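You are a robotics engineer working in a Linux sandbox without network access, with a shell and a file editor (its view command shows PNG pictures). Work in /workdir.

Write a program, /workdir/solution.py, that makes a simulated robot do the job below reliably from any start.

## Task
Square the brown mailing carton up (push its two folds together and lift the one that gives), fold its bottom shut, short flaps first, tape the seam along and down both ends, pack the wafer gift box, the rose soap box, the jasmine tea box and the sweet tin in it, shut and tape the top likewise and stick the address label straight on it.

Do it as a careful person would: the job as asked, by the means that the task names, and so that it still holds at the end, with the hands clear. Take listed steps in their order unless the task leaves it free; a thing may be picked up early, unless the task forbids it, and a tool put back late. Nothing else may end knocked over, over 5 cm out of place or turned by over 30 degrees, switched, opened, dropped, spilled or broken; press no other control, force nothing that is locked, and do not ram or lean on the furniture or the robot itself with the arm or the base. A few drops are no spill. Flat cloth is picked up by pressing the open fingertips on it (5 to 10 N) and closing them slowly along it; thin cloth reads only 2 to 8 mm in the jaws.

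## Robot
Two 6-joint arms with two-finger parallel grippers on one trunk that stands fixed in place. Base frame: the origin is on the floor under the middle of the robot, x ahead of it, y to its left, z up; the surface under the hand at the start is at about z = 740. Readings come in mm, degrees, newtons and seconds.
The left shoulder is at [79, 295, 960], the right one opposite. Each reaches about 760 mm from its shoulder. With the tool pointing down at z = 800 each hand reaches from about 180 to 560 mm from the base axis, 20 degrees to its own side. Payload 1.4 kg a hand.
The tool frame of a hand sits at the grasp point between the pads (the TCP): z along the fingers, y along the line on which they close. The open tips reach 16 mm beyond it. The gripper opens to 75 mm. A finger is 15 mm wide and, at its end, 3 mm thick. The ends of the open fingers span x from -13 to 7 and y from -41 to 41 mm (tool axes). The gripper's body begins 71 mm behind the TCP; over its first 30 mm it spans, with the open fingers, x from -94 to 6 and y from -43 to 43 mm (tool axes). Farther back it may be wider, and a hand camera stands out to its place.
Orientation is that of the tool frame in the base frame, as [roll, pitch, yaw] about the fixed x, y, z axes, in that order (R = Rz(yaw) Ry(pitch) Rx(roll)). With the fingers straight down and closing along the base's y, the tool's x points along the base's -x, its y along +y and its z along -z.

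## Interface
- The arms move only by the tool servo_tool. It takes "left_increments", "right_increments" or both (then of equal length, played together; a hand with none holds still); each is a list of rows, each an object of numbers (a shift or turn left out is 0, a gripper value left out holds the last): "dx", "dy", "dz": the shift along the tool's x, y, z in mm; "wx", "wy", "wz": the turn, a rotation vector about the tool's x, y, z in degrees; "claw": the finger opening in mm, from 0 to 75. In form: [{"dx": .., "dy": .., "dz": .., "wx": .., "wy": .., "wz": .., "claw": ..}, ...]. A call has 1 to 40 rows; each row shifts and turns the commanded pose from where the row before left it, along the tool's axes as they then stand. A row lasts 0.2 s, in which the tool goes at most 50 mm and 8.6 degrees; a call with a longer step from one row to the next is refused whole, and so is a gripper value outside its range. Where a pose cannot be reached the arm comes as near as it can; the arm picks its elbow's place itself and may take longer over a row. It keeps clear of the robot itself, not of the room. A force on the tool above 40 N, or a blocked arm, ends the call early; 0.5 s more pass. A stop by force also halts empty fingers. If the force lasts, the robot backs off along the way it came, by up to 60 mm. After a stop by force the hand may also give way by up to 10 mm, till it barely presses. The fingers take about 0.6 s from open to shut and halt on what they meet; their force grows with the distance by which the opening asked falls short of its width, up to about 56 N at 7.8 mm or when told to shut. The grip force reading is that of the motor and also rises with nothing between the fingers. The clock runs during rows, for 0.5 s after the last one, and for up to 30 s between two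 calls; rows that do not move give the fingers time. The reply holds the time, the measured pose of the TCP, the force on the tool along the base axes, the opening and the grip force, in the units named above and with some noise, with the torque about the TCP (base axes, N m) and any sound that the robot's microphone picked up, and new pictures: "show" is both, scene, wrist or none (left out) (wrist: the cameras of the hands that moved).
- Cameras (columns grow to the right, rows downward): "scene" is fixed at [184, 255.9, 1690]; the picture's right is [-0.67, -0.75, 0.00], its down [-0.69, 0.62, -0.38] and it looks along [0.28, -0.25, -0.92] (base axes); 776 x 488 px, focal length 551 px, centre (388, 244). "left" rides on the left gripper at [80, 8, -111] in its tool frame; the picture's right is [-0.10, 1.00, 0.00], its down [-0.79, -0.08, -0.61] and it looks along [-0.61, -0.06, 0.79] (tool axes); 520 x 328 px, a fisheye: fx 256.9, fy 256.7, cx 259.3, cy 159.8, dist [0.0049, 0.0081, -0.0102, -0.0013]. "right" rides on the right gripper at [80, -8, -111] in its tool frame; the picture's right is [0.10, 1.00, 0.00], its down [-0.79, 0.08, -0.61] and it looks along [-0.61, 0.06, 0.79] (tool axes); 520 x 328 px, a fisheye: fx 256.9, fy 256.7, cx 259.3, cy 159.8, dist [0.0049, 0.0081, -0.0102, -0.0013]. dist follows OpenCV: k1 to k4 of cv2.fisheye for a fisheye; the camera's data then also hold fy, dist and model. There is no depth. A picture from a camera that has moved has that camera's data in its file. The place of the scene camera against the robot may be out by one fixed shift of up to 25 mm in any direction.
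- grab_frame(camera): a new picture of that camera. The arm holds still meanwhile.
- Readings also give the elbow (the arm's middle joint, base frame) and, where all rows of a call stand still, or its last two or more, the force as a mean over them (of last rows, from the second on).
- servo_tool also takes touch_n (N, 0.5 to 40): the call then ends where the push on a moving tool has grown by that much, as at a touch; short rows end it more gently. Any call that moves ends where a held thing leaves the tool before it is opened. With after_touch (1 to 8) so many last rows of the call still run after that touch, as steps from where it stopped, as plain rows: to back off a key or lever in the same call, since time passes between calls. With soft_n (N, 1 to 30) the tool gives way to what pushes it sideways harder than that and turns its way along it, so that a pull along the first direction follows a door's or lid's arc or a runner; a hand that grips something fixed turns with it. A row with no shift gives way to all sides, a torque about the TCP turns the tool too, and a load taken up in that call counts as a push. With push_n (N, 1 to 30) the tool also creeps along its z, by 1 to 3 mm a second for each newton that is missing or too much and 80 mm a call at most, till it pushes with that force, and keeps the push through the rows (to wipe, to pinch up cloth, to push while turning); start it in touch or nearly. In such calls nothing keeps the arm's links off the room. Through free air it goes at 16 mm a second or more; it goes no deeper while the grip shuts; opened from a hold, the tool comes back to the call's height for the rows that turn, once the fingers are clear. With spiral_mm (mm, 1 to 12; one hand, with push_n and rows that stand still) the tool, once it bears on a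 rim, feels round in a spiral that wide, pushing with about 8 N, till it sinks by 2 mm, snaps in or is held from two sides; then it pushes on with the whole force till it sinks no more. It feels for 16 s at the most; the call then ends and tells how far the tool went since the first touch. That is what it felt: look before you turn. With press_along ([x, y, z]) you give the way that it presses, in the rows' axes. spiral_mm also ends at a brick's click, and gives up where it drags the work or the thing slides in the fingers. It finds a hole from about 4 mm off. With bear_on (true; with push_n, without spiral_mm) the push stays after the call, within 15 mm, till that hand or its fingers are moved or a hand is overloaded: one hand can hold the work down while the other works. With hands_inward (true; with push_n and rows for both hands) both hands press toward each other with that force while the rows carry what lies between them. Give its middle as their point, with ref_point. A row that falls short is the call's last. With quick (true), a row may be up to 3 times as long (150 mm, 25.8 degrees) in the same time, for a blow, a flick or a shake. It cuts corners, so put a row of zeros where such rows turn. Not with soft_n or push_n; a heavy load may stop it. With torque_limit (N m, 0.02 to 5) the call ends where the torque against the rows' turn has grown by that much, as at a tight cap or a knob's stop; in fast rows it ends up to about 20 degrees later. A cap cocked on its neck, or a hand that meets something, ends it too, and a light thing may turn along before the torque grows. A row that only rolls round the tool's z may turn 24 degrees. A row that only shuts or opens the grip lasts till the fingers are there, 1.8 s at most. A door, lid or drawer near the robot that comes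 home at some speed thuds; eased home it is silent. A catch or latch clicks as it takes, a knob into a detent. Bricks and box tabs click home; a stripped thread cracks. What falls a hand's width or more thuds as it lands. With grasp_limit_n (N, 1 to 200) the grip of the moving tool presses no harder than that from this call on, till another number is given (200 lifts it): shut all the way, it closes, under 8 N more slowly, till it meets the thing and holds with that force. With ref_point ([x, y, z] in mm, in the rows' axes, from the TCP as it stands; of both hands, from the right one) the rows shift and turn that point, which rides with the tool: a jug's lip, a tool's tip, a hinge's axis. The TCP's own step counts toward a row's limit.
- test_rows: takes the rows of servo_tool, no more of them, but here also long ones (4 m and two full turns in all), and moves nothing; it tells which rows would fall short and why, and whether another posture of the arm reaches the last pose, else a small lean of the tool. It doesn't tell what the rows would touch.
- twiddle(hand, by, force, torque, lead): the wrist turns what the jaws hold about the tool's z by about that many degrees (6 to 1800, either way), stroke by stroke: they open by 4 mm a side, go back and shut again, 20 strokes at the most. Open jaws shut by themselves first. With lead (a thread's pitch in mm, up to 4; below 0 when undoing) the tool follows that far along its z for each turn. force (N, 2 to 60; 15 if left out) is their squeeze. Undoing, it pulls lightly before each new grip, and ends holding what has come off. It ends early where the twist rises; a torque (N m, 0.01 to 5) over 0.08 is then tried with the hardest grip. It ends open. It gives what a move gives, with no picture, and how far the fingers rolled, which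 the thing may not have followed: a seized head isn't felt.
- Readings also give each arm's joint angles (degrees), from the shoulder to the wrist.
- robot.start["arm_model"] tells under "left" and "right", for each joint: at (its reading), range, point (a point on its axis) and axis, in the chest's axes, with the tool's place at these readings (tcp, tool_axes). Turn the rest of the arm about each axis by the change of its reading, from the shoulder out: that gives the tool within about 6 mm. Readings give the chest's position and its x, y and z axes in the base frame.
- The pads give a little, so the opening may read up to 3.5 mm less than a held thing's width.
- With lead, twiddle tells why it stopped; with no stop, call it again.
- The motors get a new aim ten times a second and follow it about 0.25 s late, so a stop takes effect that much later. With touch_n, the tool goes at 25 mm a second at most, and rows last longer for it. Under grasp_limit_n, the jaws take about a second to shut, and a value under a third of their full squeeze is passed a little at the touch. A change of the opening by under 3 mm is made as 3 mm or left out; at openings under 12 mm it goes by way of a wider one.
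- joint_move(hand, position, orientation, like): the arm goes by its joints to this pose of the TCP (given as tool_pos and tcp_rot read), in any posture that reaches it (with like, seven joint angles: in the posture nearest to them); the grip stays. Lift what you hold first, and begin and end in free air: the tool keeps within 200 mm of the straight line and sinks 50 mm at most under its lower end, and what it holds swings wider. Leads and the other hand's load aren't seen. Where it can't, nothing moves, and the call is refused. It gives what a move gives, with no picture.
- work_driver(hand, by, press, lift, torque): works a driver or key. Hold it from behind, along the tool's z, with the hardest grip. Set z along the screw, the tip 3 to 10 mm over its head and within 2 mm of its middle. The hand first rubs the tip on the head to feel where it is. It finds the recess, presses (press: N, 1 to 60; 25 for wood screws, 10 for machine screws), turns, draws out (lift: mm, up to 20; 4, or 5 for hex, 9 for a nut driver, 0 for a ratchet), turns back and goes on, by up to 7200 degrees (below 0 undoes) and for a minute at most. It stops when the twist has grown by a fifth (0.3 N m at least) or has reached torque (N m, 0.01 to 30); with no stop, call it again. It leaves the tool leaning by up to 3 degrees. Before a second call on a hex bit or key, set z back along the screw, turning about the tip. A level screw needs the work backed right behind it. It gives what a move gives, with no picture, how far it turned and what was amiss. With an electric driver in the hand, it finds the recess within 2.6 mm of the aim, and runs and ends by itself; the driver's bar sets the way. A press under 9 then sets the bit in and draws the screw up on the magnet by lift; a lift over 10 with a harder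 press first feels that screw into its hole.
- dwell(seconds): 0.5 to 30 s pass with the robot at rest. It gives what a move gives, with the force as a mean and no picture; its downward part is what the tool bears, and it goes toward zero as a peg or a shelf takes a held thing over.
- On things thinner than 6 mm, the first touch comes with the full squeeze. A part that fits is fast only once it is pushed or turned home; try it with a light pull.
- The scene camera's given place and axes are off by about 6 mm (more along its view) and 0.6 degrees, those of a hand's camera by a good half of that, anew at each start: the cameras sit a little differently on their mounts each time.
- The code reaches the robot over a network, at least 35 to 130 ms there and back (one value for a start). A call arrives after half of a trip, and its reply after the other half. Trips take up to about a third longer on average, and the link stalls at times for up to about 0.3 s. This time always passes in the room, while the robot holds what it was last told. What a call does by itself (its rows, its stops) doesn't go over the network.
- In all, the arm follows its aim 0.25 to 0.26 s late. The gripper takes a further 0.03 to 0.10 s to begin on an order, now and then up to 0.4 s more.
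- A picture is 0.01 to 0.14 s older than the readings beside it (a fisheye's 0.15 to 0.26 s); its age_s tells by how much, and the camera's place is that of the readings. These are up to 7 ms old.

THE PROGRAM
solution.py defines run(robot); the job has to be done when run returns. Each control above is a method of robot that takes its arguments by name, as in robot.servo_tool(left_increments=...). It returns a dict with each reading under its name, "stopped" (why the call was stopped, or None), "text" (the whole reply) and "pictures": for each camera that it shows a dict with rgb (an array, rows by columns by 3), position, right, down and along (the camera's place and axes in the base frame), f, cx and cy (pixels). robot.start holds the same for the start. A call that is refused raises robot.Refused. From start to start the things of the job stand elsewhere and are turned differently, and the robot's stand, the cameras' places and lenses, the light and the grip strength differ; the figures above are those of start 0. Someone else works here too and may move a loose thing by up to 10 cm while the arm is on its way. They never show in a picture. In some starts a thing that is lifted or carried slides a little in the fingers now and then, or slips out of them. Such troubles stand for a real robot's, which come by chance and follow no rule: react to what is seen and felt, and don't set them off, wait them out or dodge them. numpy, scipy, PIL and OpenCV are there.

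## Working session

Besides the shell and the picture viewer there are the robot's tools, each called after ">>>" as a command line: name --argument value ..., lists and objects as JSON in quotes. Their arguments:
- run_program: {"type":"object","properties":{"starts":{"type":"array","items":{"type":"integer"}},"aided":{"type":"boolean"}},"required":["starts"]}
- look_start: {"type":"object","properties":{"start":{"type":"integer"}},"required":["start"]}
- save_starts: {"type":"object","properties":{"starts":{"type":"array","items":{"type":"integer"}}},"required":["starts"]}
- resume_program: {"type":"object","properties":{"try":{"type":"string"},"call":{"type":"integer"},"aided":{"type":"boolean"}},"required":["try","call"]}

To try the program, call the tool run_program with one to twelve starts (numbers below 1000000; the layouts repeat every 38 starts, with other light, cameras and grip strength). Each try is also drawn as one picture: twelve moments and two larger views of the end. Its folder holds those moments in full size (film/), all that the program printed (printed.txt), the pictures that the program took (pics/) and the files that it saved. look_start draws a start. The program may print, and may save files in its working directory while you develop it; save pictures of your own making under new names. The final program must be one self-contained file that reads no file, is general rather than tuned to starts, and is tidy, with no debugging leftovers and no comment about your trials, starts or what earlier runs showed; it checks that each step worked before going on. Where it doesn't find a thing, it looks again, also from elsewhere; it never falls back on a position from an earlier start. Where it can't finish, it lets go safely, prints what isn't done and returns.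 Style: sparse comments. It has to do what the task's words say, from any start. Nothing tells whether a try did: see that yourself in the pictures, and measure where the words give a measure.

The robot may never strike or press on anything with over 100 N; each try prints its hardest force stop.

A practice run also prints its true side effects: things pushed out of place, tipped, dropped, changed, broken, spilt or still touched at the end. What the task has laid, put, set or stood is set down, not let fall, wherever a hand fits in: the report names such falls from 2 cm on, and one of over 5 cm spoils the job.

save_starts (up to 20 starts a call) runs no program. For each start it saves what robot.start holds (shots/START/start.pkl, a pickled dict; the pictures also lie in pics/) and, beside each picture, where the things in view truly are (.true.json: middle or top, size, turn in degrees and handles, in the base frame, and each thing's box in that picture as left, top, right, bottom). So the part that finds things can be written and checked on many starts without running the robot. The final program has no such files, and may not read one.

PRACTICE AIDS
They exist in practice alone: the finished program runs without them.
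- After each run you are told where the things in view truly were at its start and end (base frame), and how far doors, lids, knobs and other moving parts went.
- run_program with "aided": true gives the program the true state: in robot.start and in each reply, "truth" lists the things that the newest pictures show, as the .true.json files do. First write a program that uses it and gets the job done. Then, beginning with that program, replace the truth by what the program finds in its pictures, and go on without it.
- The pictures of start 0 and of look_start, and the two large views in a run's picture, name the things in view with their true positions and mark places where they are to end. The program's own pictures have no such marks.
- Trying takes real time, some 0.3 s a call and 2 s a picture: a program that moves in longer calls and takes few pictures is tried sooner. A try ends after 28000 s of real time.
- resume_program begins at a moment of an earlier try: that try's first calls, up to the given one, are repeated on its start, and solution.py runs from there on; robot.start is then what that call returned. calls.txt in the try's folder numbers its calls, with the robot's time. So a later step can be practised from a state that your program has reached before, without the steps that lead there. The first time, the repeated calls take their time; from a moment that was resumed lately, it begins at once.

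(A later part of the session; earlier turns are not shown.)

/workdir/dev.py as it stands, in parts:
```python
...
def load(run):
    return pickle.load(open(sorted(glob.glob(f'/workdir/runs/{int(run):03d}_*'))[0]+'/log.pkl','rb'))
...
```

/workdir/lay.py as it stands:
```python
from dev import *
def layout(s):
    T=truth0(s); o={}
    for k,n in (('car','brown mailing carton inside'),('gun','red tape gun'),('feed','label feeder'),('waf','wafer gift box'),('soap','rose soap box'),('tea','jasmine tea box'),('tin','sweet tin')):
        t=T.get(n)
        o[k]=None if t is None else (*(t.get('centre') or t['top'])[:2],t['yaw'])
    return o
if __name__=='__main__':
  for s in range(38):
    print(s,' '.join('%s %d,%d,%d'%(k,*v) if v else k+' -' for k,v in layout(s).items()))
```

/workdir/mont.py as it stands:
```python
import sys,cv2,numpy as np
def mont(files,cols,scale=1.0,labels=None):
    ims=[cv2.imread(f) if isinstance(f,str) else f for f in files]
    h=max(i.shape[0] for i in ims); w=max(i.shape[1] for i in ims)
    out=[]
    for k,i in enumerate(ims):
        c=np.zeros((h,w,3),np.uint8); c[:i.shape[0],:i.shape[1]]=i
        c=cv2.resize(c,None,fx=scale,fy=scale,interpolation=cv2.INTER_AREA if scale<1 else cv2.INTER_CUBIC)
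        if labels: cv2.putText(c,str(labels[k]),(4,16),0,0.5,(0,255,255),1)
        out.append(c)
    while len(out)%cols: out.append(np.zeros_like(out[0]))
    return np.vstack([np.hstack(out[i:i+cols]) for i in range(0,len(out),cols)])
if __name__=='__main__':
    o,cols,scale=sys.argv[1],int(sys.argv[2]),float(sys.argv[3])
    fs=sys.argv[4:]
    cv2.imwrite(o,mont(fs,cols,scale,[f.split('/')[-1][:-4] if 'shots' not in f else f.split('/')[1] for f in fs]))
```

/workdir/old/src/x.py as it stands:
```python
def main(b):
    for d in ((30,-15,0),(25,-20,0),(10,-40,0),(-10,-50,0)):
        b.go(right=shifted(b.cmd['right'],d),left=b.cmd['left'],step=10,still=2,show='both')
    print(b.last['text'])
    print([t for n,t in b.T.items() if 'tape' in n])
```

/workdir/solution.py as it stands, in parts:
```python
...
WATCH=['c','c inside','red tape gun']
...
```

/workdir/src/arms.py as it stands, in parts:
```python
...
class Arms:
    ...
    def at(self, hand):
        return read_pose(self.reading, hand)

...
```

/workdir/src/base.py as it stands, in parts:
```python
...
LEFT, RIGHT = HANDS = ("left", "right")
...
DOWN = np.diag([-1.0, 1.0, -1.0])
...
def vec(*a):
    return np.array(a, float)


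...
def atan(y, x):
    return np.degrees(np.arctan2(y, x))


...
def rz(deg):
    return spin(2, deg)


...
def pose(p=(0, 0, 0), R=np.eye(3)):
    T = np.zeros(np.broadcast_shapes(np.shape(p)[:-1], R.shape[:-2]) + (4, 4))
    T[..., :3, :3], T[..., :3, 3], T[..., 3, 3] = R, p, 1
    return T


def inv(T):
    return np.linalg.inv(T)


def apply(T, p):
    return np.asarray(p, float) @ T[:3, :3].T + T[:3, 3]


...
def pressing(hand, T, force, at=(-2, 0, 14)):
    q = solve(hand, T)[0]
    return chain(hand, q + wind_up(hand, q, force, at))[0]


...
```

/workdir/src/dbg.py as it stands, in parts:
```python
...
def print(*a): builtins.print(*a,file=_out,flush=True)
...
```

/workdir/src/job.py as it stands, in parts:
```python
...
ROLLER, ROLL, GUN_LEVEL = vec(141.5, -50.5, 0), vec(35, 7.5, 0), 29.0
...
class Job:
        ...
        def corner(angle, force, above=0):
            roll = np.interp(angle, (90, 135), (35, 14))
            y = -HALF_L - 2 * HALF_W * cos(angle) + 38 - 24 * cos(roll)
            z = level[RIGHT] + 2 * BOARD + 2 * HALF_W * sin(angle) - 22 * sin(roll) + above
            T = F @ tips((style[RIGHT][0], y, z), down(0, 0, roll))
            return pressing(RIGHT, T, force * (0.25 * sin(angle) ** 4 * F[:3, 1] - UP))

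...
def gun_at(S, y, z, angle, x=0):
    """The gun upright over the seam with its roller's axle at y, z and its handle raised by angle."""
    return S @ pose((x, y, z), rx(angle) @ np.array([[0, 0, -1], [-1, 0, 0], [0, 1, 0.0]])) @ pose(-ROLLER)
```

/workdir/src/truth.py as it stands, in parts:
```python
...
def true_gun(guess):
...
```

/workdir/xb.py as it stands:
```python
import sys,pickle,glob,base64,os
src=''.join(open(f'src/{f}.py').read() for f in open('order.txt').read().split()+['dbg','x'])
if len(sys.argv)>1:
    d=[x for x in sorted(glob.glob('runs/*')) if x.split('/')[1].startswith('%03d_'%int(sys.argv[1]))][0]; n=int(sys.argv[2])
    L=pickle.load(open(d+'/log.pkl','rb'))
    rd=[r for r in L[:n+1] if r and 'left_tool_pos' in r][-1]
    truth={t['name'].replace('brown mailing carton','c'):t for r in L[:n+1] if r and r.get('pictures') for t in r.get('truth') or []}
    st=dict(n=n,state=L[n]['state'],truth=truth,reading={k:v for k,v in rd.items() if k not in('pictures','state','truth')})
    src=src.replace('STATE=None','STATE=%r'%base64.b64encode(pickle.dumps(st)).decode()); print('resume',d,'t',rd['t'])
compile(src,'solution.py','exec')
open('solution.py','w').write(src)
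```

```bash
cd /workdir; cat src/job.py src/x.py
```

```text
# ---------------------------------------------------------------- the job
# A carton's frame lies on the table under its middle: x away from the robot, y to the left along the seam.

HALF_W, HALF_L, WALL, FLAP, BOARD = 75.0, 105.0, 101.0, 76.0, 3.8
OUT_W, OUT_L = HALF_W + BOARD, HALF_L + BOARD
HALF_TUBE = WALL / 2 + FLAP
RIM = {"bottom": FLAP + WALL, "top": BOARD + WALL}
PARK = {h: pose((290, 430 * SIDE[h], 960), down(20 * SIDE[h], 10)) for h in HANDS}
ROLLER, ROLL, GUN_LEVEL = vec(141.5, -50.5, 0), vec(35, 7.5, 0), 29.0


def gun_blocks(T):
    return [block(T, (-154, -30, 0), (-20, -5, 47)), block(T, (-22, -50, 0), (92, 64, 58)),
            block(T, (90, -64, 0), (155, 0, 56))]


class Job:
    def __init__(self, robot):
        self.robot, self.room = robot, Room()
        self.arms = Arms(robot, self.room)
        self.eyes = Eyes(robot, self.arms)
        self.things, self.carton, self.spot = {}, None, None

    def note(self, name, T):
        self.things[name] = T
        if name == "gun":
            self.room.solids[name] = gun_blocks(T)
        elif name == "feeder":
            self.room.solids[name] = [block(T, (-60, -61, 0), (60, 61, 76)), block(T, (-86, -40, 70), (0, 40, 78))]
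        else:
            x, y, z = GOODS[name]
            self.room.solids[name] = [block(T, (-x / 2, -y / 2, 0), (x / 2, y / 2, z))]

    def note_carton(self, T, low, high):
        self.carton = T
        self.room.solids["carton"] = [block(T, low, high)]

    def park(self, *hands):
        for h in hands:
            self.arms.travel(h, PARK[h])

    def survey(self):
        self.park(*HANDS)
        found = self.eyes.survey()
        self.note_carton(found.pop("flat"), (-HALF_TUBE, -255, 0), (HALF_TUBE, HALF_L, 14))
        for name, T in found.items():
            self.note(name, T)
        self.spot = placed(420, -70, 20)

    def square_up(self):
        """The carton only gives if the fingertips push level with its creases, so the jaws are opened to suit."""
        arms, F = self.arms, self.carton
        fold = {LEFT: HALF_L, RIGHT: -HALF_L - 2 * HALF_W}
        crease = {LEFT: 3.5, RIGHT: 8.0}
        level = dict.fromkeys(HANDS, 0.0)
        slide = 70

        def opening(h, style):
            return max(crease[h] / sin(style[1]) - 6, 0)

        def finger(h, style, inward, z=0, angle=0):
            (x, roll), r, late = style, opening(h, style) / 2 + 3, max(angle - 30, 0) / 60
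            inward, roll = inward + SIDE[h] * slide * late, roll + (38 - roll) * late
            if h == RIGHT:
                inward, z = inward + 2 * HALF_W * (1 - cos(angle)), z + 2 * HALF_W * sin(angle) - angle / 6
            elif late:
                z += 4
            at = (x, fold[h] - SIDE[h] * (inward - r * cos(roll)), level[h] + z + r * sin(roll))
            return F @ tips(at, down(0, 0, -SIDE[h] * roll))

        def pushing(h, inward, angle, force):
            T = finger(h, style[h], inward, 0, angle)
            return pressing(h, T, -SIDE[h] * force * F[:3, 1] - 2 * UP * (angle <= 30 * (h == LEFT)))

        def rate(h, style):
            poses = [finger(h, style, -14), finger(h, style, 0), finger(h, style, 0, 0, 90)]
            room = arms.ease(h, poses, ("table", "carton"), opening(h, style), other=False)
            return min(room, 8) - 0.1 * abs(style[1] - 22)

        def styles(x):
            return {h: max(product([x], (16, 22)), key=lambda s: rate(h, s)) for h in HANDS}

        def span():
            return (arms.at(LEFT) - arms.at(RIGHT))[:3, 3] @ F[:3, 1]

        style = best(map(styles, (0, 15, -15, 30, -30)),
                     lambda s: min(rate(h, s[h]) for h in HANDS) - 0.08 * abs(s[LEFT][0]), "get at the folds")
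        for h in HANDS:
            arms.travel(h, finger(h, style[h], -14, 50), claw=opening(h, style[h]))
        arms.move({h: finger(h, style[h], -14, 12) for h in HANDS})
        arms.move({h: pressing(h, finger(h, style[h], -14, -2), -3 * UP) for h in HANDS}, speed=40, rest=1)
        level = {h: (arms.at(h) - finger(h, style[h], 0))[2, 3] for h in HANDS}
        arms.move({h: [pushing(h, 0, 0, 0), pushing(h, 10, 0, 2)] for h in HANDS}, speed=40, rest=1)
        flat = span()
        arms.move({h: [pushing(h, 5, a, n) for a, n in ((10, 5), (22, 9), (30, 13))] for h in HANDS}, speed=70, rest=1)
        if flat - span() < 21:
            raise Trouble("the carton did not give")
        arms.move({h: [pushing(h, 3, a, n) for a, n in ((45, 8), (60, 5), (75, 4), (90, 3))] for h in HANDS}, speed=70, show="scene")
        F = F @ pose((0, -slide, 0))

        def corner(angle, force, above=0):
            roll = np.interp(angle, (90, 135), (35, 14))
            y = -HALF_L - 2 * HALF_W * cos(angle) + 38 - 24 * cos(roll)
            z = level[RIGHT] + 2 * BOARD + 2 * HALF_W * sin(angle) - 22 * sin(roll) + above
            T = F @ tips((style[RIGHT][0], y, z), down(0, 0, roll))
            return pressing(RIGHT, T, force * (0.25 * sin(angle) ** 4 * F[:3, 1] - UP))

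        arms.go(RIGHT, corner(88, 0, 8), claw=44, speed=60, rest=1)
        arms.go(RIGHT, [corner(90, 5), corner(94, 11)], speed=60, show="scene")
        arms.go(LEFT, shifted(arms.at(LEFT), F[:3, :3] @ vec(0, 40, 50)), speed=80)
        self.note_carton(F, (-HALF_TUBE, -OUT_L, 0), (HALF_TUBE, OUT_L + 20, 2 * OUT_W))
        self.park(LEFT)
        pic("scene")
        arms.go(RIGHT, [corner(a, n) for a, n in ((108, 11), (122, 10), (135, 9))], speed=70, rest=20, show="scene")
        arms.go(RIGHT, [corner(a, n) for a, n in ((128, 5), (115, 4), (100, 2), (90, 0))] + [corner(85, 0, 45)], speed=90, show="scene")
        self.note_carton(F, (-HALF_TUBE, -OUT_L, 0), (HALF_TUBE, OUT_L, 2 * OUT_W))

    def stand_up(self):
        """Takes the lying carton by its upper near flap, and stands it on its far end at the work spot."""
        arms = self.arms
        self.park(RIGHT)
        F = self.eyes.carton(self.carton, "lying")
        self.note_carton(F, (-HALF_TUBE, -OUT_L, 0), (HALF_TUBE, OUT_L, 2 * OUT_W))
        heel = vec(HALF_TUBE, 0, 0)
        end = self.spot @ pose((-OUT_W, 0, 0), ry(90)) @ pose(-heel)

        def pinch(body, bend, slant, y, out=0):
            z = vec(cos(slant), sin(slant), 0)
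            hinge = body @ pose((-WALL / 2, y, 2 * OUT_W - BOARD / 2), ry(bend))
            return hinge @ pose((-58 - out, 0, 0), axes(z, np.sign(slant) * np.cross(z, UP)))

        def path(steep, slant, y):
            first, last = pinch(F, steep, slant, y), pinch(end, 0, slant, y)
            poses = []
            for s, lift in zip((0, 0.15, 0.3, 0.5, 0.7, 0.85, 1), (15, 15, 20, 30, 35, 35, 35)):
                bend = max(steep - 90 * s, 3)
                yaw = s * wrap(heading(self.spot) - heading(F))
                T = pinch(F @ pose(UP * lift, rz(yaw)) @ about(heel, ry(90 * s)), bend, slant, y)
                T[:2, 3] = blend(first, last, s)[:2, 3]
                poses.append(T)
            return poses + [last]

        def entry(steep, slant, y):
            T = pose(pinch(F, 0, slant, y)[:3, 3], pinch(F, steep, slant, y)[:3, :3])
            return [shifted(T, F[:3, :3] @ vec(x, 0, z)) for x, z in ((-40, 70), (-40, 16), (-3, 12))]

        def leave(steep, slant, y):
            return pose(pinch(end, -2, slant, y, 42)[:3, 3], pinch(end, -30, slant, y)[:3, :3])

        def rate(option):
            hand, steep, slant, y = option
            poses = entry(*option[1:]) + path(*option[1:]) + [leave(*option[1:])]
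            room = arms.ease(hand, poses, ("carton",), 60, other=False)
            return min(room, 10) - 0.1 * abs(y) - 0.03 * abs(abs(slant) - 45) - 0.1 * (steep - 25)

        hand, *way = best([(h, steep, -SIDE[h] * slant, y) for h, steep, slant, y in product(
            (RIGHT, LEFT), (25, 35, 45), (32, 45, 58), (0, -20, 20))], rate, "stand the carton up")
        arms.travel(hand, entry(*way)[0], claw=60)
        poses = path(*way)
        arms.go(hand, entry(*way)[1:], speed=70, show="both")
        if not 0.8 < arms.grip(hand, 0, show="both") < 9:
            raise Trouble("the flap is not in the fingers")
        arms.go(hand, poses[:-1], speed=120, turn=25)
        arms.go(hand, poses[-1], speed=40, rest=1, show="scene")
        arms.grip(hand, 55)
        arms.go(hand, leave(*way), speed=120)
        self.note_carton(self.spot, (-OUT_W, -OUT_L, 0), (OUT_W, OUT_L, 2 * HALF_TUBE))

    def fold_short(self, end):
        arms = self.arms
        S = self.eyes.carton(self.carton, "standing")
        self.note_carton(S, (-OUT_W, -OUT_L, 0), (OUT_W, OUT_L, RIM[end] + FLAP))
        hinge = RIM[end] - BOARD

        def finger(h, lean, angle, opening, frame=self.spot, r=50):
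            roll = np.interp(angle, (0, 45), (0, 20))
            out = BOARD / 2 + np.interp(opening, (0, 8), (0, BOARD / 2))
            at = (-28, SIDE[h] * (HALF_L + BOARD / 2 - r * sin(angle) + out * cos(angle)), hinge + r * cos(angle) + out * sin(angle))
            return frame @ tips(at, down(0, lean, -SIDE[h] * roll)) @ pose((0, -SIDE[h] * opening / 2, 0))

        def path(h, lean):
            return [raised(finger(h, lean + 20, 0, 0), 40)] + [finger(h, lean, a, 30) for a in (0, 30, 60, 90, 135)]

        lean = best((10, 15, 20, 25, 30), lambda l: min(6, arms.ease_both(
            {h: path(h, l) for h in HANDS}, ("carton",), 30)), "fold the short flaps")
        for h in (RIGHT, LEFT):
            arms.travel(h, raised(finger(h, lean + 20, 0, 0, S), 44), claw=70)
        arms.move({h: finger(h, lean, 0, 0, S) for h in HANDS}, speed=100)
        arms.move(dict(arms.aim), claw=0, show="both")
        arms.move({h: finger(h, lean, 0, 0) for h in HANDS}, speed=70, rest=1, show="both")
        mark("pinched")
        arms.move({h: finger(h, lean, 0, 20) for h in HANDS}, claw=30, rest=2, show="scene")

        def folding(h, angle, force):
            return pressing(h, finger(h, lean, angle, 30), force * (self.spot[:3, :3] @ vec(0, -SIDE[h] * cos(angle), -sin(angle))))

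        for a, n in ((8, 4), (18, 8), (35, 9), (60, 8), (90, 7), (115, 7), (135, 7)):
            arms.move({h: folding(h, a, n) for h in HANDS}, speed=70, rest=2, show="scene")
        arms.move({h: [finger(h, lean, 100, 30), raised(finger(h, lean + 20, 60, 30), 80)] for h in HANDS}, speed=120, show="both")

    def fold_long(self, end):
        """The left hand pinches the far flap and so steadies the carton while the right one folds the near flap."""
        arms = self.arms
        S = self.eyes.carton(self.carton, "standing")
        self.note_carton(S, (-OUT_W, -OUT_L, 0), (OUT_W, OUT_L, RIM[end] + FLAP))

        def finger(h, angle, roll, opening, r=54, inward=0, downward=0):
            x, z = HALF_W - r * sin(angle) + BOARD * cos(angle), RIM[end] + r * cos(angle) + BOARD * sin(angle) + 8 * (h == LEFT)
            T = S @ pose((SIDE[h] * x, SIDE[h] * 24, z), ry(-roll)) @ tips((-SIDE[h] * opening / 2, 0, 6), down(-90 * SIDE[h], 50))
            return pressing(h, T, S[:3, :3] @ vec(-SIDE[h] * inward, -SIDE[h] * 0.3 * inward, -downward))

        def folding(h, angle, roll, opening, r, force=8.5):
            return finger(h, angle, roll, opening, r, force * cos(angle), force * sin(angle))

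        start = {LEFT: finger(LEFT, 0, 0, BOARD), RIGHT: finger(RIGHT, 0, 15, BOARD)}
        for h in HANDS:
            arms.travel(h, raised(start[h], 45), claw=50)
        arms.move(start, speed=100)
        arms.move({LEFT: start[LEFT], RIGHT: finger(RIGHT, 0, 15, 30)}, claw={LEFT: 0, RIGHT: 30}, speed=30, rest=2, show="scene")
        for part in (((12, 10, 54), (30, 25, 54)), ((50, 38, 50), (70, 46, 45)), ((90, 52, 42), (90, 62, 42))):
            arms.move({LEFT: [finger(LEFT, b, b, BOARD, 54, 8.5 * cos(a)) for a, b, r in part],
                       RIGHT: [folding(RIGHT, a, 15, 30, r) for a, b, r in part]}, speed=60, turn=25, show="scene")
        mark("rolled")
        self.finish_long(S, end)

    def finish_long(self, S, end):
        arms = self.arms

        def finger(h, angle, roll, opening, r=54, inward=0, downward=0):
            x, z = HALF_W - r * sin(angle) + BOARD * cos(angle), RIM[end] + r * cos(angle) + BOARD * sin(angle) + 8 * (h == LEFT)
            T = S @ pose((SIDE[h] * x, SIDE[h] * 24, z), ry(-roll)) @ tips((-SIDE[h] * opening / 2, 0, 6), down(-90 * SIDE[h], 50))
            return pressing(h, T, S[:3, :3] @ vec(-SIDE[h] * inward, -SIDE[h] * 0.3 * inward, -downward))

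        def folding(h, angle, roll, opening, r, force=8.5):
            return finger(h, angle, roll, opening, r, force * cos(angle), force * sin(angle))

        arms.go(LEFT, [folding(LEFT, 62, 50, 32, 58, 6), folding(LEFT, 65, 20, 32, 58, 9)], claw=32, speed=80, show="scene")
        arms.go(LEFT, [folding(LEFT, 75, 0, 32, 58, 11), folding(LEFT, 90, 0, 32, 58, 13)], speed=60, rest=20, show="both")
        arms.go(RIGHT, [finger(RIGHT, 90, 15, 30, 42), shifted(finger(RIGHT, 90, 15, 30, 42), S[:3, :3] @ vec(0, -80, 60))], speed=100, show="both")
        self.note_carton(S, (-OUT_W, -OUT_L, 0), (OUT_W, OUT_L, RIM[end] + BOARD))

    def gun_load(self, grip):
        balls = vec((141.5, -50.5, 14, 14), (141.5, -50.5, -14, 14), (115, -35, -15, 16), (35, 7.5, 0, 30), (-140, -17, 0, 18), (-105, -17, 0, 18),
                    *[(35 + 30 * cos(a), 7.5 + 30 * sin(a), 0, 28) for a in range(0, 360, 60)])
        balls[:, :3] = apply(inv(grip), balls[:, :3])
        return dict(balls=balls, weight=4.5, middle=apply(inv(grip), (15, 0, 0)))

    def fetch_gun(self):
        arms = self.arms
        G = raised(self.things["gun"], GUN_LEVEL)
        plain = pose((-55, -17.3, 0), DOWN)
        arms.travel(RIGHT, raised(G @ plain, 70), claw=60)
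        arms.settle(RIGHT, G @ plain)
        arms.grip(RIGHT, 0)
        G2 = G @ about(ROLL, rz(60))
        arms.load[RIGHT] = self.gun_load(plain)
        arms.go(RIGHT, [raised(G @ plain, 25), raised(G2 @ plain, 25), G2 @ plain], speed=80, rest=1)
        arms.load[RIGHT] = None
        arms.go(RIGHT, G2 @ plain, rest=1)
        arms.grip(RIGHT, 60)
        arms.go(RIGHT, raised(G2 @ plain, 70), show="scene")
        self.note("gun", raised(G2, -GUN_LEVEL))
        self.gun_grip = grip = pose((-52, -17.3, 0), rz(180) @ DOWN)
        arms.travel(RIGHT, raised(G2 @ grip, 70), claw=60)
        arms.settle(RIGHT, G2 @ grip)
        arms.grip(RIGHT, 0, show="wrist")
        arms.load[RIGHT] = self.gun_load(grip)
        del self.room.solids["gun"]
        arms.go(RIGHT, raised(G2 @ grip, 100), speed=100, show="both")


def gun_at(S, y, z, angle, x=0):
    """The gun upright over the seam with its roller's axle at y, z and its handle raised by angle."""
    return S @ pose((x, y, z), rx(angle) @ np.array([[0, 0, -1], [-1, 0, 0], [0, 1, 0.0]])) @ pose(-ROLLER)
def main(j):
    arms=j.arms; S=j.carton
    nominal=pose((-52,-17.3,0),rz(180)@DOWN)
    def gun(): return true_gun(arms.at(RIGHT)@inv(nominal))
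    j.g=inv(gun())@arms.at(RIGHT); j.dx=-2
    def go(*steps,**k):
        grip=j.g
        path=[pressing(RIGHT,gun_at(S,y,z,a,j.dx)@grip,S[:3,:3]@vec(0,fy,fz),apply(inv(grip),ROLLER)) for y,z,a,fy,fz in steps]
        VERB[0]=True; arms.ease(RIGHT,path,('carton',)); VERB[0]=False
        arms.go(RIGHT,path,**dict(dict(speed=40,turn=15,rest=1,show='scene'),**k))
        G=inv(S)@gun(); print('   roller',apply(G,ROLLER),'read',apply(inv(S)@arms.at(RIGHT)@inv(grip),ROLLER),'a %.0f'%atan(-G[2,0],-G[1,0]),'axis',G[:3,2]*57.3)
    heard=lambda w: w in (arms.reading.get('heard') or '')
    L=arms.at(LEFT)
    arms.go(LEFT,pressing(LEFT,L,-20*UP),speed=50)
    go((-126,122,86,0,0))
    z=122
    for f in (2.5,3.2,3.9,4.6,5.3,6,7):
        z+=2
        go((-121,z,86,f,0))
        if heard('rip'): break
    for df in (0,0,1.5,2.5):
        z+=8
        go((-121,z,85,f-df,0))
    go((-124,170,82,0,0),(-124,196,80,0,0),(-100,197,76,0.5,0))
    go((-98,190,74,1,-4),(-68,190,66,1,-6))
    arms.go(LEFT,[L,shifted(L,S[:3,:3]@vec(0,70,40))],speed=100)
    arms.travel(LEFT,pose((330,470,1000),down(20,20)))
    go((-40,190,30,1,-5))
    go((-40,203,30,0,0),(15,203,30,0,0))
    go((15,190,30,0,-5),(40,190,30,1,-5))
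    for y,z in ((60,210),(80,225),(95,240),(110,255),(130,275),(160,305)):
        go((y,z,30,0,0))
        if heard('snap'): break
```

```bash
cd /workdir; ls runs | tail -3; ls runs/043*/ runs/043*/film; cat o.sh crop.py; ./o.sh 43 200 | tail -60
```

```text
041_start35
042_start35
043_start35
runs/043_start35/:
calls.txt
film
film.png
log.pkl
out.txt
pics
printed.txt
solution.py

runs/043_start35/film:
00_147s.png
01_151s.png
02_154s.png
03_155s.png
04_157s.png
05_160s.png
06_164s.png
07_179s.png
08_185s.png
09_187s.png
10_190s.png
11_191s.png
cat /workdir/runs/$(printf %03d $((10#$1)))_*/out.txt | grep -v "TEXT \['taken'\]" | sed 's/<module>.//; s/np.float64//g' | cut -c1-${2:-190}
import sys,glob,cv2
from mont import mont
# crop.py run cols scale name[:x0,y0,x1,y1]...
d=sorted(glob.glob(f'runs/{int(sys.argv[1]):03d}_*'))[0]
ims=[];L=[];box=None
for a in sys.argv[4:]:
    n,_,b=a.partition(':')
    if b: box=[int(x) for x in b.split(',')]
    for f in sorted(glob.glob(d+'/pics/*'+n+'*.png')):
        i=cv2.imread(f)
        if box: i=i[box[1]:box[3],box[0]:box[2]]
        ims.append(i);L.append(f.split('/')[-1][:-4])
m=mont(ims,int(sys.argv[2]),float(sys.argv[3]),L); print(m.shape); cv2.imwrite('v/a.png',m)
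      ease right 27: spare 27 at 0 [ 16 -23 146 -33  85   1]; robot 73 at [ 0 45]; other 97
#77 _run_code/r t 157.1 [ 440 -196 1076] e [  8 -21  -2] F [ 1.7 -4.1 -5.4] op 21.8
    T bbf=90 bw=89 fbf=89 lbf=90 ltf=1 lw=90 rbf=90 rw=90 c [328 -91 866] -74.0 90; c inside [402 -69 911] -74.0 ; red tape [ 445 -221 1020] -71.0 90;
   roller [  -0.3 -121.2  134.4] read [  -1.6 -112.8  135.8] a 85 axis [-57.3   0.8  -0.1]
      ease right 29: spare 29 at 0 [ 16 -24 144 -31  85   1]; robot 73 at [ 0 45]; other 94
#78 _run_code/r t 158.4 [ 440 -196 1084] e [  8 -22  -2] F [ 0.9 -4.3 -5.7] op 21.8
  TEXT ['heard: rip']
    T bbf=90 bw=89 fbf=89 lbf=90 ltf=1 lw=90 rbf=90 rw=90 c [328 -90 866] -74.0 90; c inside [402 -69 911] -74.0 ; red tape [ 445 -221 1028] -71.0 90;
   roller [  -1.6 -121.6  142.3] read [  -1.8 -113.1  143.6] a 84 axis [-57.3  -1.1  -0.1]
      ease right 31: spare 31 at 0 [ 16 -25 143 -28  87   0]; robot 73 at [ 0 45]; other 107
#79 _run_code/r t 159.6 [ 439 -196 1093] e [  5 -13   0] F [ 0.3 -1.8 -5.1] op 21.8
    T bbf=90 bw=89 fbf=89 lbf=90 ltf=1 lw=90 rbf=90 rw=90 c [328 -90 866] -74.0 90; c inside [402 -69 911] -74.0 ; red tape [ 445 -220 1038] -69.0 90;
   roller [  -0.6 -122.   152. ] read [  -1.4 -114.3  153.2] a 84 axis [-57.3  -0.4  -0.2]
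      ease right 32: spare 32 at 0 [ 15 -25 141 -26  88  -1]; robot 73 at [ 0 45]; other 116
#80 _run_code/r t 160.9 [ 440 -195 1102] e [ 4 -7  0] F [ 1.1 -1.  -5.5] op 21.8
    T bbf=90 bw=89 fbf=89 lbf=90 ltf=1 lw=90 rbf=90 rw=90 c [328 -90 866] -74.0 90; c inside [402 -69 911] -74.0 ; red tape [ 445 -219 1046] -69.0 90;
   roller [  -0.8 -119.3  160.4] read [  -0.7 -114.7  161.4] a 85 axis [-57.3  -0.9  -0.2]
      ease right 34: spare 34 at 0 [ 17 -26 140 -24  92  -7]; robot 72 at [ 1 45]; other 94
#81 _run_code/r t 164.4 [ 424 -145 1140] e [-1  1  2] F [-0.7 -0.9 -3.5] op 21.8
    T bbf=90 bw=89 fbf=89 lbf=90 ltf=1 lw=90 rbf=90 rw=90 c [328 -90 866] -74.0 90; c inside [402 -69 911] -74.0 ; red tape [ 431 -174 1089] -68.0 91;
   roller [  1.2 -93.6 199.6] read [ -0.2 -91.7 199.9] a 76 axis [-57.3  -0.8  -1.1]
      ease right 11: spare 37 at 0 [ 32 -23 136 -17 106 -13]; robot 74 at [ 0 45]; other 33
#82 _run_code/r t 168.3 [ 406  -85 1123] e [ 5 -3 44] F [-0.5 -1.5  1.7] op 21.8
  TEXT ['heard: rip']
    T bbf=90 bw=89 fbf=90 lbf=90 ltf=1 lw=90 rbf=90 rw=90 c [328 -90 866] -74.0 90; c inside [402 -69 911] -74.0 ; red tape [ 417 -123 1080] -72.0 91;
   roller [  1.9 -71.1 190.5] read [ -2.6 -65.5 188. ] a 65 axis [-57.3  -0.   -1. ]
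#83 _run_code/l t 171.4 [380  39 979] e [ 2 -1 -2] F [ 1.9 -1.4 -0.1] op 31.6
#84 travel l t 174.6 [331 470 999] e [ 1  0 -1] F [1.4 0.9 1.6] op 31.6
      ease right 26: spare 37 at 0 [ 67  13 126 -50 140 -54]; robot 51 at [ 0 40]; other 216
#85 _run_code/r t 179.1 [ 369   44 1058] e [ 2 -4 17] F [ 0.  -2.1 -1.1] op 21.8
  TEXT ['heard: rip, rip']
    T bbf=90 bw=89 fbf=90 lbf=90 ltf=1 lw=90 rbf=90 rw=90 c [328 -90 866] -74.0 90; c inside [402 -69 911] -74.0 ; red tape [ 387   -8 1044] -71.0 92;
   roller [  9.2 -35.3 190.1] read [ -0.2 -33.4 185.7] a 30 axis [-57.2  -1.4  -2. ]
      ease right 21: spare 31 at 1 [ 72  19 112 -44 145 -61]; robot 42 at [ 1 40]; other 162
#86 _run_code/r t 182.2 [ 355   94 1073] e [ 1 -1  2] F [-0.3 -0.9 -4.4] op 21.8
    T bbf=90 bw=89 fbf=90 lbf=90 ltf=1 lw=90 rbf=90 c [328 -90 866] -74.0 90; c inside [402 -69 911] -74.0 ; red tape [ 373   42 1059] -72.0 92;
   roller [  8.8  13.9 207.4] read [  0.2  15.  203.8] a 28 axis [-57.3  -1.   -2. ]
      ease right 20: spare 30 at 1 [ 74  26 109 -46 147 -55]; robot 41 at [ 1 47]; other 136
#87 _run_code/r t 184.6 [ 347  120 1059] e [ 3 -5 17] F [ 0.7 -1.1  0. ] op 21.8
  TEXT ['heard: snap, rip']
    T bbf=90 bw=89 fbf=90 lbf=90 ltf=1 lw=90 rbf=90 c [328 -90 866] -74.0 90; c inside [402 -69 911] -74.0 ; red tape [ 366   68 1044] -71.0 92;
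   roller [ 10.7  43.  190.6] read [  2.1  46.2 186.2] a 29 axis [-57.2  -1.7  -2. ]
      ease right 19: spare 28 at 0 [ 75  26 101 -40 149 -61]; robot 39 at [ 0 47]; other 117
#88 _run_code/r t 186.5 [ 343  137 1081] e [ 1 -1  3] F [-0.2 -1.6 -4. ] op 21.8
    T bbf=90 bw=89 fbf=90 lbf=90 ltf=1 lw=90 rbf=90 c [328 -90 866] -74.0 90; c inside [402 -69 911] -74.0 ; red tape [ 360   86 1066] -72.0 92;
   roller [  8.1  59.9 214.3] read [ -0.   60.8 210.8] a 28 axis [-57.3  -0.6  -2. ]
      ease right 18: spare 26 at 0 [ 76  28  94 -35 150 -61]; robot 36 at [ 0 47]; other 98
#89 _run_code/r t 188.2 [ 336  156 1096] e [ 0 -1  4] F [ 0.4 -1.5 -3.8] op 21.8
    T bbf=90 bw=89 fbf=90 lbf=90 ltf=1 lw=90 rbf=90 c [328 -90 866] -74.0 90; c inside [402 -69 911] -74.0 ; red tape [ 353  105 1080] -72.0 92;
   roller [  6.7  81.2 227.3] read [ -1.1  81.5 225.4] a 29 axis [-57.3  -0.5  -2. ]
      ease right 17: spare 26 at 0 [ 77  30  87 -30 151 -61]; robot 35 at [ 0 47]; other 85
#90 _run_code/r t 189.7 [ 332  170 1111] e [ 1 -2  4] F [-0.6 -2.7 -4.7] op 21.8
    T bbf=90 bw=89 fbf=90 lbf=90 ltf=1 lw=90 rbf=90 c [328 -90 866] -74.0 90; c inside [402 -69 911] -74.0 ; red tape [ 350  119 1095] -72.0 92;
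   roller [  8.3  95.4 242.4] read [ -0.3  95.6 240.4] a 29 axis [-57.3  -0.9  -2. ]
      ease right 17: spare 25 at 0 [ 78  32  80 -26 152 -61]; robot 34 at [ 0 47]; other 69
#91 _run_code/r t 191.2 [ 329  184 1126] e [ 1 -2  3] F [ 0.  -2.4 -4.6] op 21.8
  TEXT ['heard: snap']
    T bbf=90 bw=89 fbf=90 lbf=90 ltf=1 lw=90 rbf=90 c [328 -90 866] -74.0 90; c inside [402 -69 911] -74.0 ; red tape [ 346  133 1109] -72.0 92;
   roller [  7.8 110.  256.3] read [  0.2 110.8 254.8] a 29 axis [-57.3  -0.5  -2. ]
=== end at call 91
```

```bash
cd /workdir; python3 lay.py | head -60; cat shots/35/pics/000_scene.true.json | python3 -c "
import json,sys
d=json.load(sys.stdin)
for t in d['things']: print(t)
print([k for k in d])"
```

```text
0 car 342,15,-107 gun 500,-383,11 feed 402,352,-86 waf 612,263,159 soap 601,-78,-165 tea 581,135,31 tin 616,22,54
1 car 339,-12,-111 gun - feed 378,193,-104 waf 701,30,104 soap 573,-183,32 tea 590,-70,-159 tin 511,-354,105
2 car 317,15,-87 gun - feed 305,269,-87 waf 474,210,-13 soap 538,-20,-85 tea 597,94,45 tin 561,-122,-114
3 car 270,-129,-137 gun - feed - waf 483,93,-33 soap 651,-125,-125 tea 475,-54,59 tin 542,-131,173
4 car 406,90,-99 gun - feed 361,327,-71 waf 492,330,-74 soap 676,389,-162 tea 601,262,-59 tin 631,-37,40
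5 car 391,121,-81 gun 514,-275,19 feed 351,373,-81 waf 289,255,-162 soap 657,-80,24 tea 636,124,-113 tin 696,37,-152
6 car 413,38,-99 gun 514,-357,20 feed 433,266,-96 waf 629,241,99 soap 648,-42,106 tea 652,75,-7 tin 621,-165,-126
7 car 350,-40,-98 gun 395,-455,-5 feed 398,178,-119 waf 737,199,-147 soap 740,75,64 tea 661,4,-11 tin 584,-119,-170
8 car 303,75,-102 gun 347,-395,-12 feed 398,275,-82 waf 562,222,35 soap 528,-236,-178 tea 536,-5,-138 tin 594,-145,17
9 car 350,-167,-104 gun 367,-520,-2 feed 447,182,-76 waf 592,66,60 soap 573,-224,109 tea 608,-101,-169 tin 551,-351,140
10 car 381,-10,-93 gun - feed 394,263,-128 waf 601,211,-128 soap 645,-67,85 tea 635,29,-165 tin 622,-186,152
11 car 349,62,-64 gun 472,-353,17 feed 373,286,-82 waf 513,354,68 soap 645,24,-120 tea 642,232,45 tin 660,-108,121
12 car 451,-125,-112 gun - feed - waf 704,218,-153 soap 712,-156,-164 tea 675,2,-38 tin 678,-277,11
13 car 325,-46,-109 gun 385,-443,11 feed 328,253,-79 waf 586,162,-172 soap 567,-90,81 tea 594,47,83 tin 542,-308,81
14 car 392,16,-103 gun 588,-256,6 feed 317,365,-72 waf 444,327,-89 soap 619,59,72 tea 620,340,113 tin 690,-77,-126
15 car 458,135,-88 gun 636,-282,6 feed 416,363,-59 waf 673,319,-169 soap 696,52,82 tea 728,166,-26 tin 636,-153,18
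16 car 355,-46,-84 gun - feed 310,262,-92 waf 482,168,-56 soap 600,-61,13 tea 589,115,99 tin 617,-152,-59
17 car 424,89,-96 gun - feed 489,321,-69 waf 664,377,11 soap 687,110,113 tea 692,289,36 tin 735,-140,-115
18 car 407,-44,-88 gun 537,-476,2 feed 468,239,-100 waf 659,250,-124 soap 683,-125,46 tea 709,78,-91 tin 655,-288,108
19 car 328,-29,-78 gun - feed 414,236,-82 waf 557,242,-109 soap 641,-75,91 tea 625,68,-172 tin 599,-232,71
20 car 305,-183,-118 gun 209,-505,-23 feed - waf 519,-77,-130 soap 691,-105,-166 tea 529,-284,-142 tin 565,-192,-130
21 car 381,-73,-105 gun 399,-432,-12 feed - waf 717,167,140 soap 582,66,-78 tea 706,-41,-23 tin 567,-321,-175
22 car 335,41,-83 gun - feed 304,294,-83 waf 538,355,114 soap 593,25,-87 tea 552,198,-15 tin 600,-132,80
23 car 391,-3,-111 gun 411,-486,-16 feed 411,185,-108 waf 543,246,68 soap 632,39,-44 tea 609,-133,93 tin 549,-298,152
24 car 387,-66,-80 gun - feed 309,282,-88 waf 622,361,139 soap 607,-6,-51 tea 347,155,176 tin 642,-119,-24
25 car 394,-95,-123 gun - feed - waf 598,23,-15 soap 592,-191,45 tea 683,-58,56 tin 504,-378,-121
26 car 316,-77,-83 gun 405,-392,6 feed 435,191,-114 waf 621,178,175 soap 608,27,64 tea 553,-94,23 tin 562,-182,-16
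27 car 349,-114,-87 gun - feed 368,263,-98 waf 608,229,62 soap 608,-177,175 tea 591,-55,-50 tin 630,-274,178
28 car 380,-43,-68 gun - feed 436,210,-119 waf 622,267,-132 soap 683,138,150 tea 668,-55,-39 tin 642,-299,-174
29 car 415,-40,-95 gun 434,-455,5 feed - waf 689,221,-36 soap 647,-58,-37 tea 654,109,-11 tin 629,-300,24
30 car 374,-74,-133 gun - feed - waf 546,292,41 soap 596,-92,-92 tea 591,151,49 tin 556,-269,33
31 car 356,81,-106 gun 513,-307,16 feed 330,349,-87 waf 450,381,105 soap 589,109,166 tea 638,371,-160 tin 616,-54,107
32 car 350,62,-90 gun 431,-402,-4 feed 379,294,-86 waf 616,277,-63 soap 606,22,-172 tea 590,-148,50 tin 579,-304,-100
33 car 459,-30,-100 gun 449,-446,0 feed 502,221,-100 waf 750,189,110 soap 678,-165,23 tea 728,-65,-146 tin 681,-258,57
34 car 304,60,-90 gun 507,-339,-9 feed 301,285,-67 waf 521,312,-89 soap 611,-18,-41 tea 679,271,24 tin 568,-200,-70
35 car 383,0,-94 gun 411,-414,6 feed 403,254,-94 waf 528,251,78 soap 658,-63,145 tea 656,37,-59 tin 623,-199,97
36 car 358,-43,-90 gun - feed 348,214,-85 waf 541,242,-94 soap 638,15,160 tea 642,120,136 tin 616,-143,-77
37 car 303,30,-82 gun - feed 268,282,-82 waf 563,56,-9 soap 596,-41,-91 tea 523,253,118 tin 610,-156,28
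{'name': 'wafer gift box', 'centre': [528.0, 251.0, 757.0], 'size': [110.0, 50.0, 34.0], 'yaw': 78.0, 'tilt': 0, 'foot_top_z': [740.0, 774.0], 'box': [245, 266, 306, 304]}
{'name': 'brown mailing carton inside', 'top': [383.0, 0.0, 818.0], 'size': [198.0, 138.0], 'yaw': -94.0}
{'name': 'rose soap box', 'centre': [658.0, -63.0, 755.0], 'size': [80.0, 52.0, 30.0], 'yaw': 145.0, 'tilt': 0, 'foot_top_z': [740.0, 770.0], 'box': [380, 158, 412, 201]}
{'name': 'jasmine tea box', 'centre': [656.0, 37.0, 759.0], 'size': [75.0, 50.0, 38.0], 'yaw': -59.0, 'tilt': 0, 'foot_top_z': [740.0, 778.0], 'box': [332, 173, 373, 210]}
{'name': 'sweet tin', 'centre': [623.0, -199.0, 757.0], 'size': [52.0, 52.0, 35.0], 'yaw': 97.0, 'tilt': 0, 'foot_top_z': [740.0, 775.0], 'box': [449, 157, 475, 175]}
{'name': 'address label', 'centre': [377.0, 256.0, 815.0], 'size': [76.0, 114.0, 0.0], 'yaw': -94.0, 'tilt': 0, 'foot_top_z': [814.0, 816.0], 'box': [266, 313, 310, 383]}
{'name': 'brown mailing carton back bottom flap', 'centre': [328.0, -146.0, 751.0], 'handles': [[296.0, -178.0, 751.0]], 'moves': 'turns', 'axis': [-0.08, -1.0, 0.0], 'pivot': [366.0, -149.0, 751.0], 'now': 0.0, 'shut_open': [90.0, 0.0], 'box': [444, 271, 555, 336]}
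{'name': 'brown mailing carton back wall', 'centre': [416.0, -153.0, 751.0], 'moves': 'turns', 'axis': [-1.0, 0.08, 0.0], 'pivot': [408.0, -258.0, 749.0], 'now': 178.0, 'shut_open': [90.0, 0.0], 'box': [425, 248, 541, 301]}
{'name': 'brown mailing carton front bottom flap', 'centre': [339.0, 3.0, 742.0], 'handles': [[312.0, 39.0, 742.0]], 'moves': 'turns', 'axis': [0.08, 1.0, 0.0], 'pivot': [377.0, 0.0, 742.0], 'now': 0.0, 'shut_open': [90.0, 0.0], 'box': [372, 302, 483, 361]}
{'name': 'brown mailing carton left bottom flap', 'centre': [345.0, 33.0, 748.0], 'handles': [[314.0, 11.0, 749.0]], 'moves': 'turns', 'axis': [-0.08, -1.0, 0.03], 'pivot': [384.0, 30.0, 748.0], 'now': 0.0, 'shut_open': [90.0, 0.0], 'box': [371, 299, 454, 358]}
{'name': 'brown mailing carton left wall', 'centre': [430.0, 27.0, 748.0], 'moves': 'turns', 'axis': [-1.0, 0.08, 0.0], 'pivot': [424.0, -48.0, 749.0], 'now': 2.0, 'shut_open': [90.0, 0.0], 'box': [367, 257, 442, 323]}
{'name': 'label feeder', 'centre': [403.0, 254.0, 777.0], 'size': [120.0, 118.0, 75.0], 'yaw': -94.0, 'tilt': 0, 'foot_top_z': [740.0, 815.0], 'box': [252, 297, 316, 378]}
{'name': 'brown mailing carton back top flap', 'centre': [505.0, -160.0, 751.0], 'handles': [[535.0, -162.0, 751.0]], 'moves': 'turns', 'axis': [0.08, 1.0, 0.0], 'pivot': [467.0, -157.0, 751.0], 'now': 0.0, 'shut_open': [90.0, 0.0], 'box': [415, 210, 474, 255]}
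{'name': 'brown mailing carton front top flap', 'centre': [516.0, -10.0, 742.0], 'handles': [[546.0, -12.0, 742.0]], 'moves': 'turns', 'axis': [-0.08, -1.0, 0.0], 'pivot': [478.0, -7.0, 742.0], 'now': 0.0, 'shut_open': [90.0, 0.0], 'box': [391, 224, 427, 256]}
{'name': 'brown mailing carton left top flap', 'centre': [515.0, 20.0, 748.0], 'handles': [[544.0, 18.0, 748.0]], 'moves': 'turns', 'axis': [0.08, 1.0, -0.03], 'pivot': [477.0, 23.0, 748.0], 'now': 0.0, 'shut_open': [90.0, 0.0], 'box': [380, 225, 425, 267]}
{'name': 'red tape gun', 'centre': [411.0, -414.0, 769.0], 'size': [307.0, 125.0, 58.0], 'yaw': 6.0, 'tilt': 0, 'foot_top_z': [740.0, 798.0], 'handles': [[319.0, -441.0, 769.0]], 'box': [567, 143, 617, 207]}
['time_s', 'things']
```

```bash
cd /workdir; python3 -c "
import cv2
from mont import mont
d='runs/043_start35/film/'
ims=[cv2.imread(d+f) for f in ['05_160s.png','06_164s.png','07_179s.png','11_191s.png']]
print(ims[0].shape)
cv2.imwrite('v/a.png',mont(ims,2,0.8,['a','b','c','d']))
f=cv2.imread('runs/043_start35/film.png'); print(f.shape)
"
```

```text
(400, 640, 3)
(1000, 1280, 3)
```

View /workdir/v/a.png

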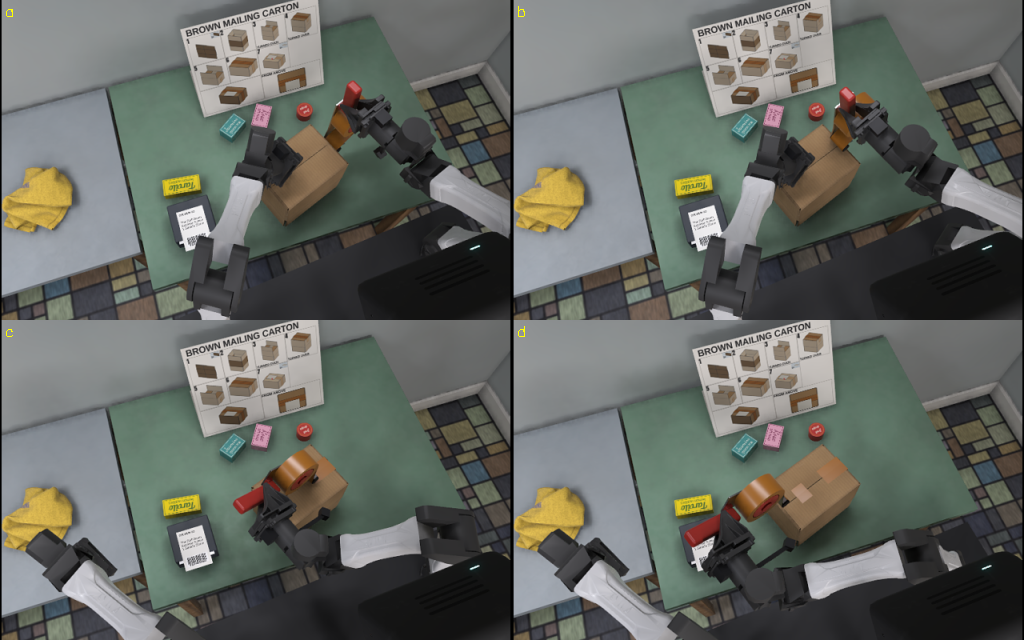

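```bash
cd /workdir; python3 -c "
import cv2
from mont import mont
d='runs/043_start35/film/'
ims=[cv2.imread(d+f)[130:300,290:470] for f in ['05_160s.png','06_164s.png','09_187s.png','11_191s.png']]
cv2.imwrite('v/a.png',mont(ims,4,1.7,['a','b','c','d']))
"; ls runs/043_start35/pics | tail -5; cat runs/043_start35/printed.txt | head -30
```

```text
118_scene.png
119_scene.json
119_scene.png
120_scene.json
120_scene.png
```

View /workdir/v/a.png

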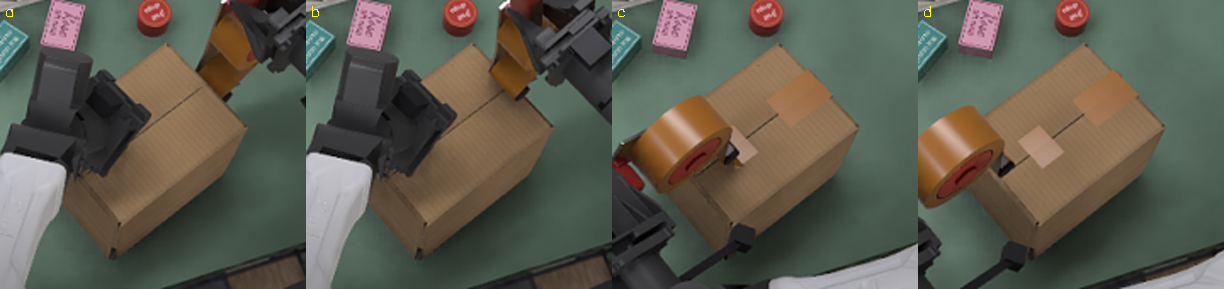

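```bash
cd /workdir
cat > src/x.py <<'E'
def main(j):
    arms=j.arms; S=j.carton
    nominal=pose((-52,-17.3,0),rz(180)@DOWN)
    def gun(): return true_gun(arms.at(RIGHT)@inv(nominal))
    def go(*steps,**k):
        grip=j.g
        path=[pressing(RIGHT,gun_at(S,y,z,a,j.dx)@grip,S[:3,:3]@vec(0,fy,fz),apply(inv(grip),ROLLER)) for y,z,a,fy,fz in steps]
        arms.go(RIGHT,path,**dict(dict(speed=60,turn=20,rest=1,show='scene'),**k))
        G=inv(S)@gun(); print('   roller',apply(G,ROLLER),'read',apply(inv(S)@arms.at(RIGHT)@inv(grip),ROLLER),'a %.0f'%atan(-G[2,0],-G[1,0]),'axis',G[:3,2]*57.3)
    WATCH[:]=['c inside']
    for y,a in ((-45,90),(-20,105),(5,118),(30,126),(50,132),(60,140),(62,150)):
        go((y,190,a,1,-5))
        if 'snap' in (arms.reading.get('heard') or ''): break
    go((62,215,a,0,0))
    go((62,300,100,0,0))
E
python3 xb.py 43 84 && python3 dry.py 35 | tail -5
```

```text
resume runs/043_start35 t 174.6
   roller [  1.9 -69.4 190.3] read [ 14.3  58.4 269.7] a 65 axis [-57.3  -0.1  -0.9]
   roller [  2.1 -70.4 190.4] read [ 20.2  68.3 358. ] a 65 axis [-57.3   0.   -1. ]
=== end at call 93

['#93 <module>/dry r t 191.8 [ 397  -80 1281] e [-6 -7 52] F [-0.4 -1.2  2.7] op 21.8']
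```

```bash
cd /workdir; sed -i 's/(30,126),(50,132),(60,140),(62,150)/(30,124),(55,128),(70,135),(80,142)/; s/go((62,215,a,0,0))/go((y,215,a,0,0))/; s/go((62,300,100,0,0))/go((y,300,100,0,0))/' src/x.py; python3 xb.py 43 84
```

```text
resume runs/043_start35 t 174.6
```

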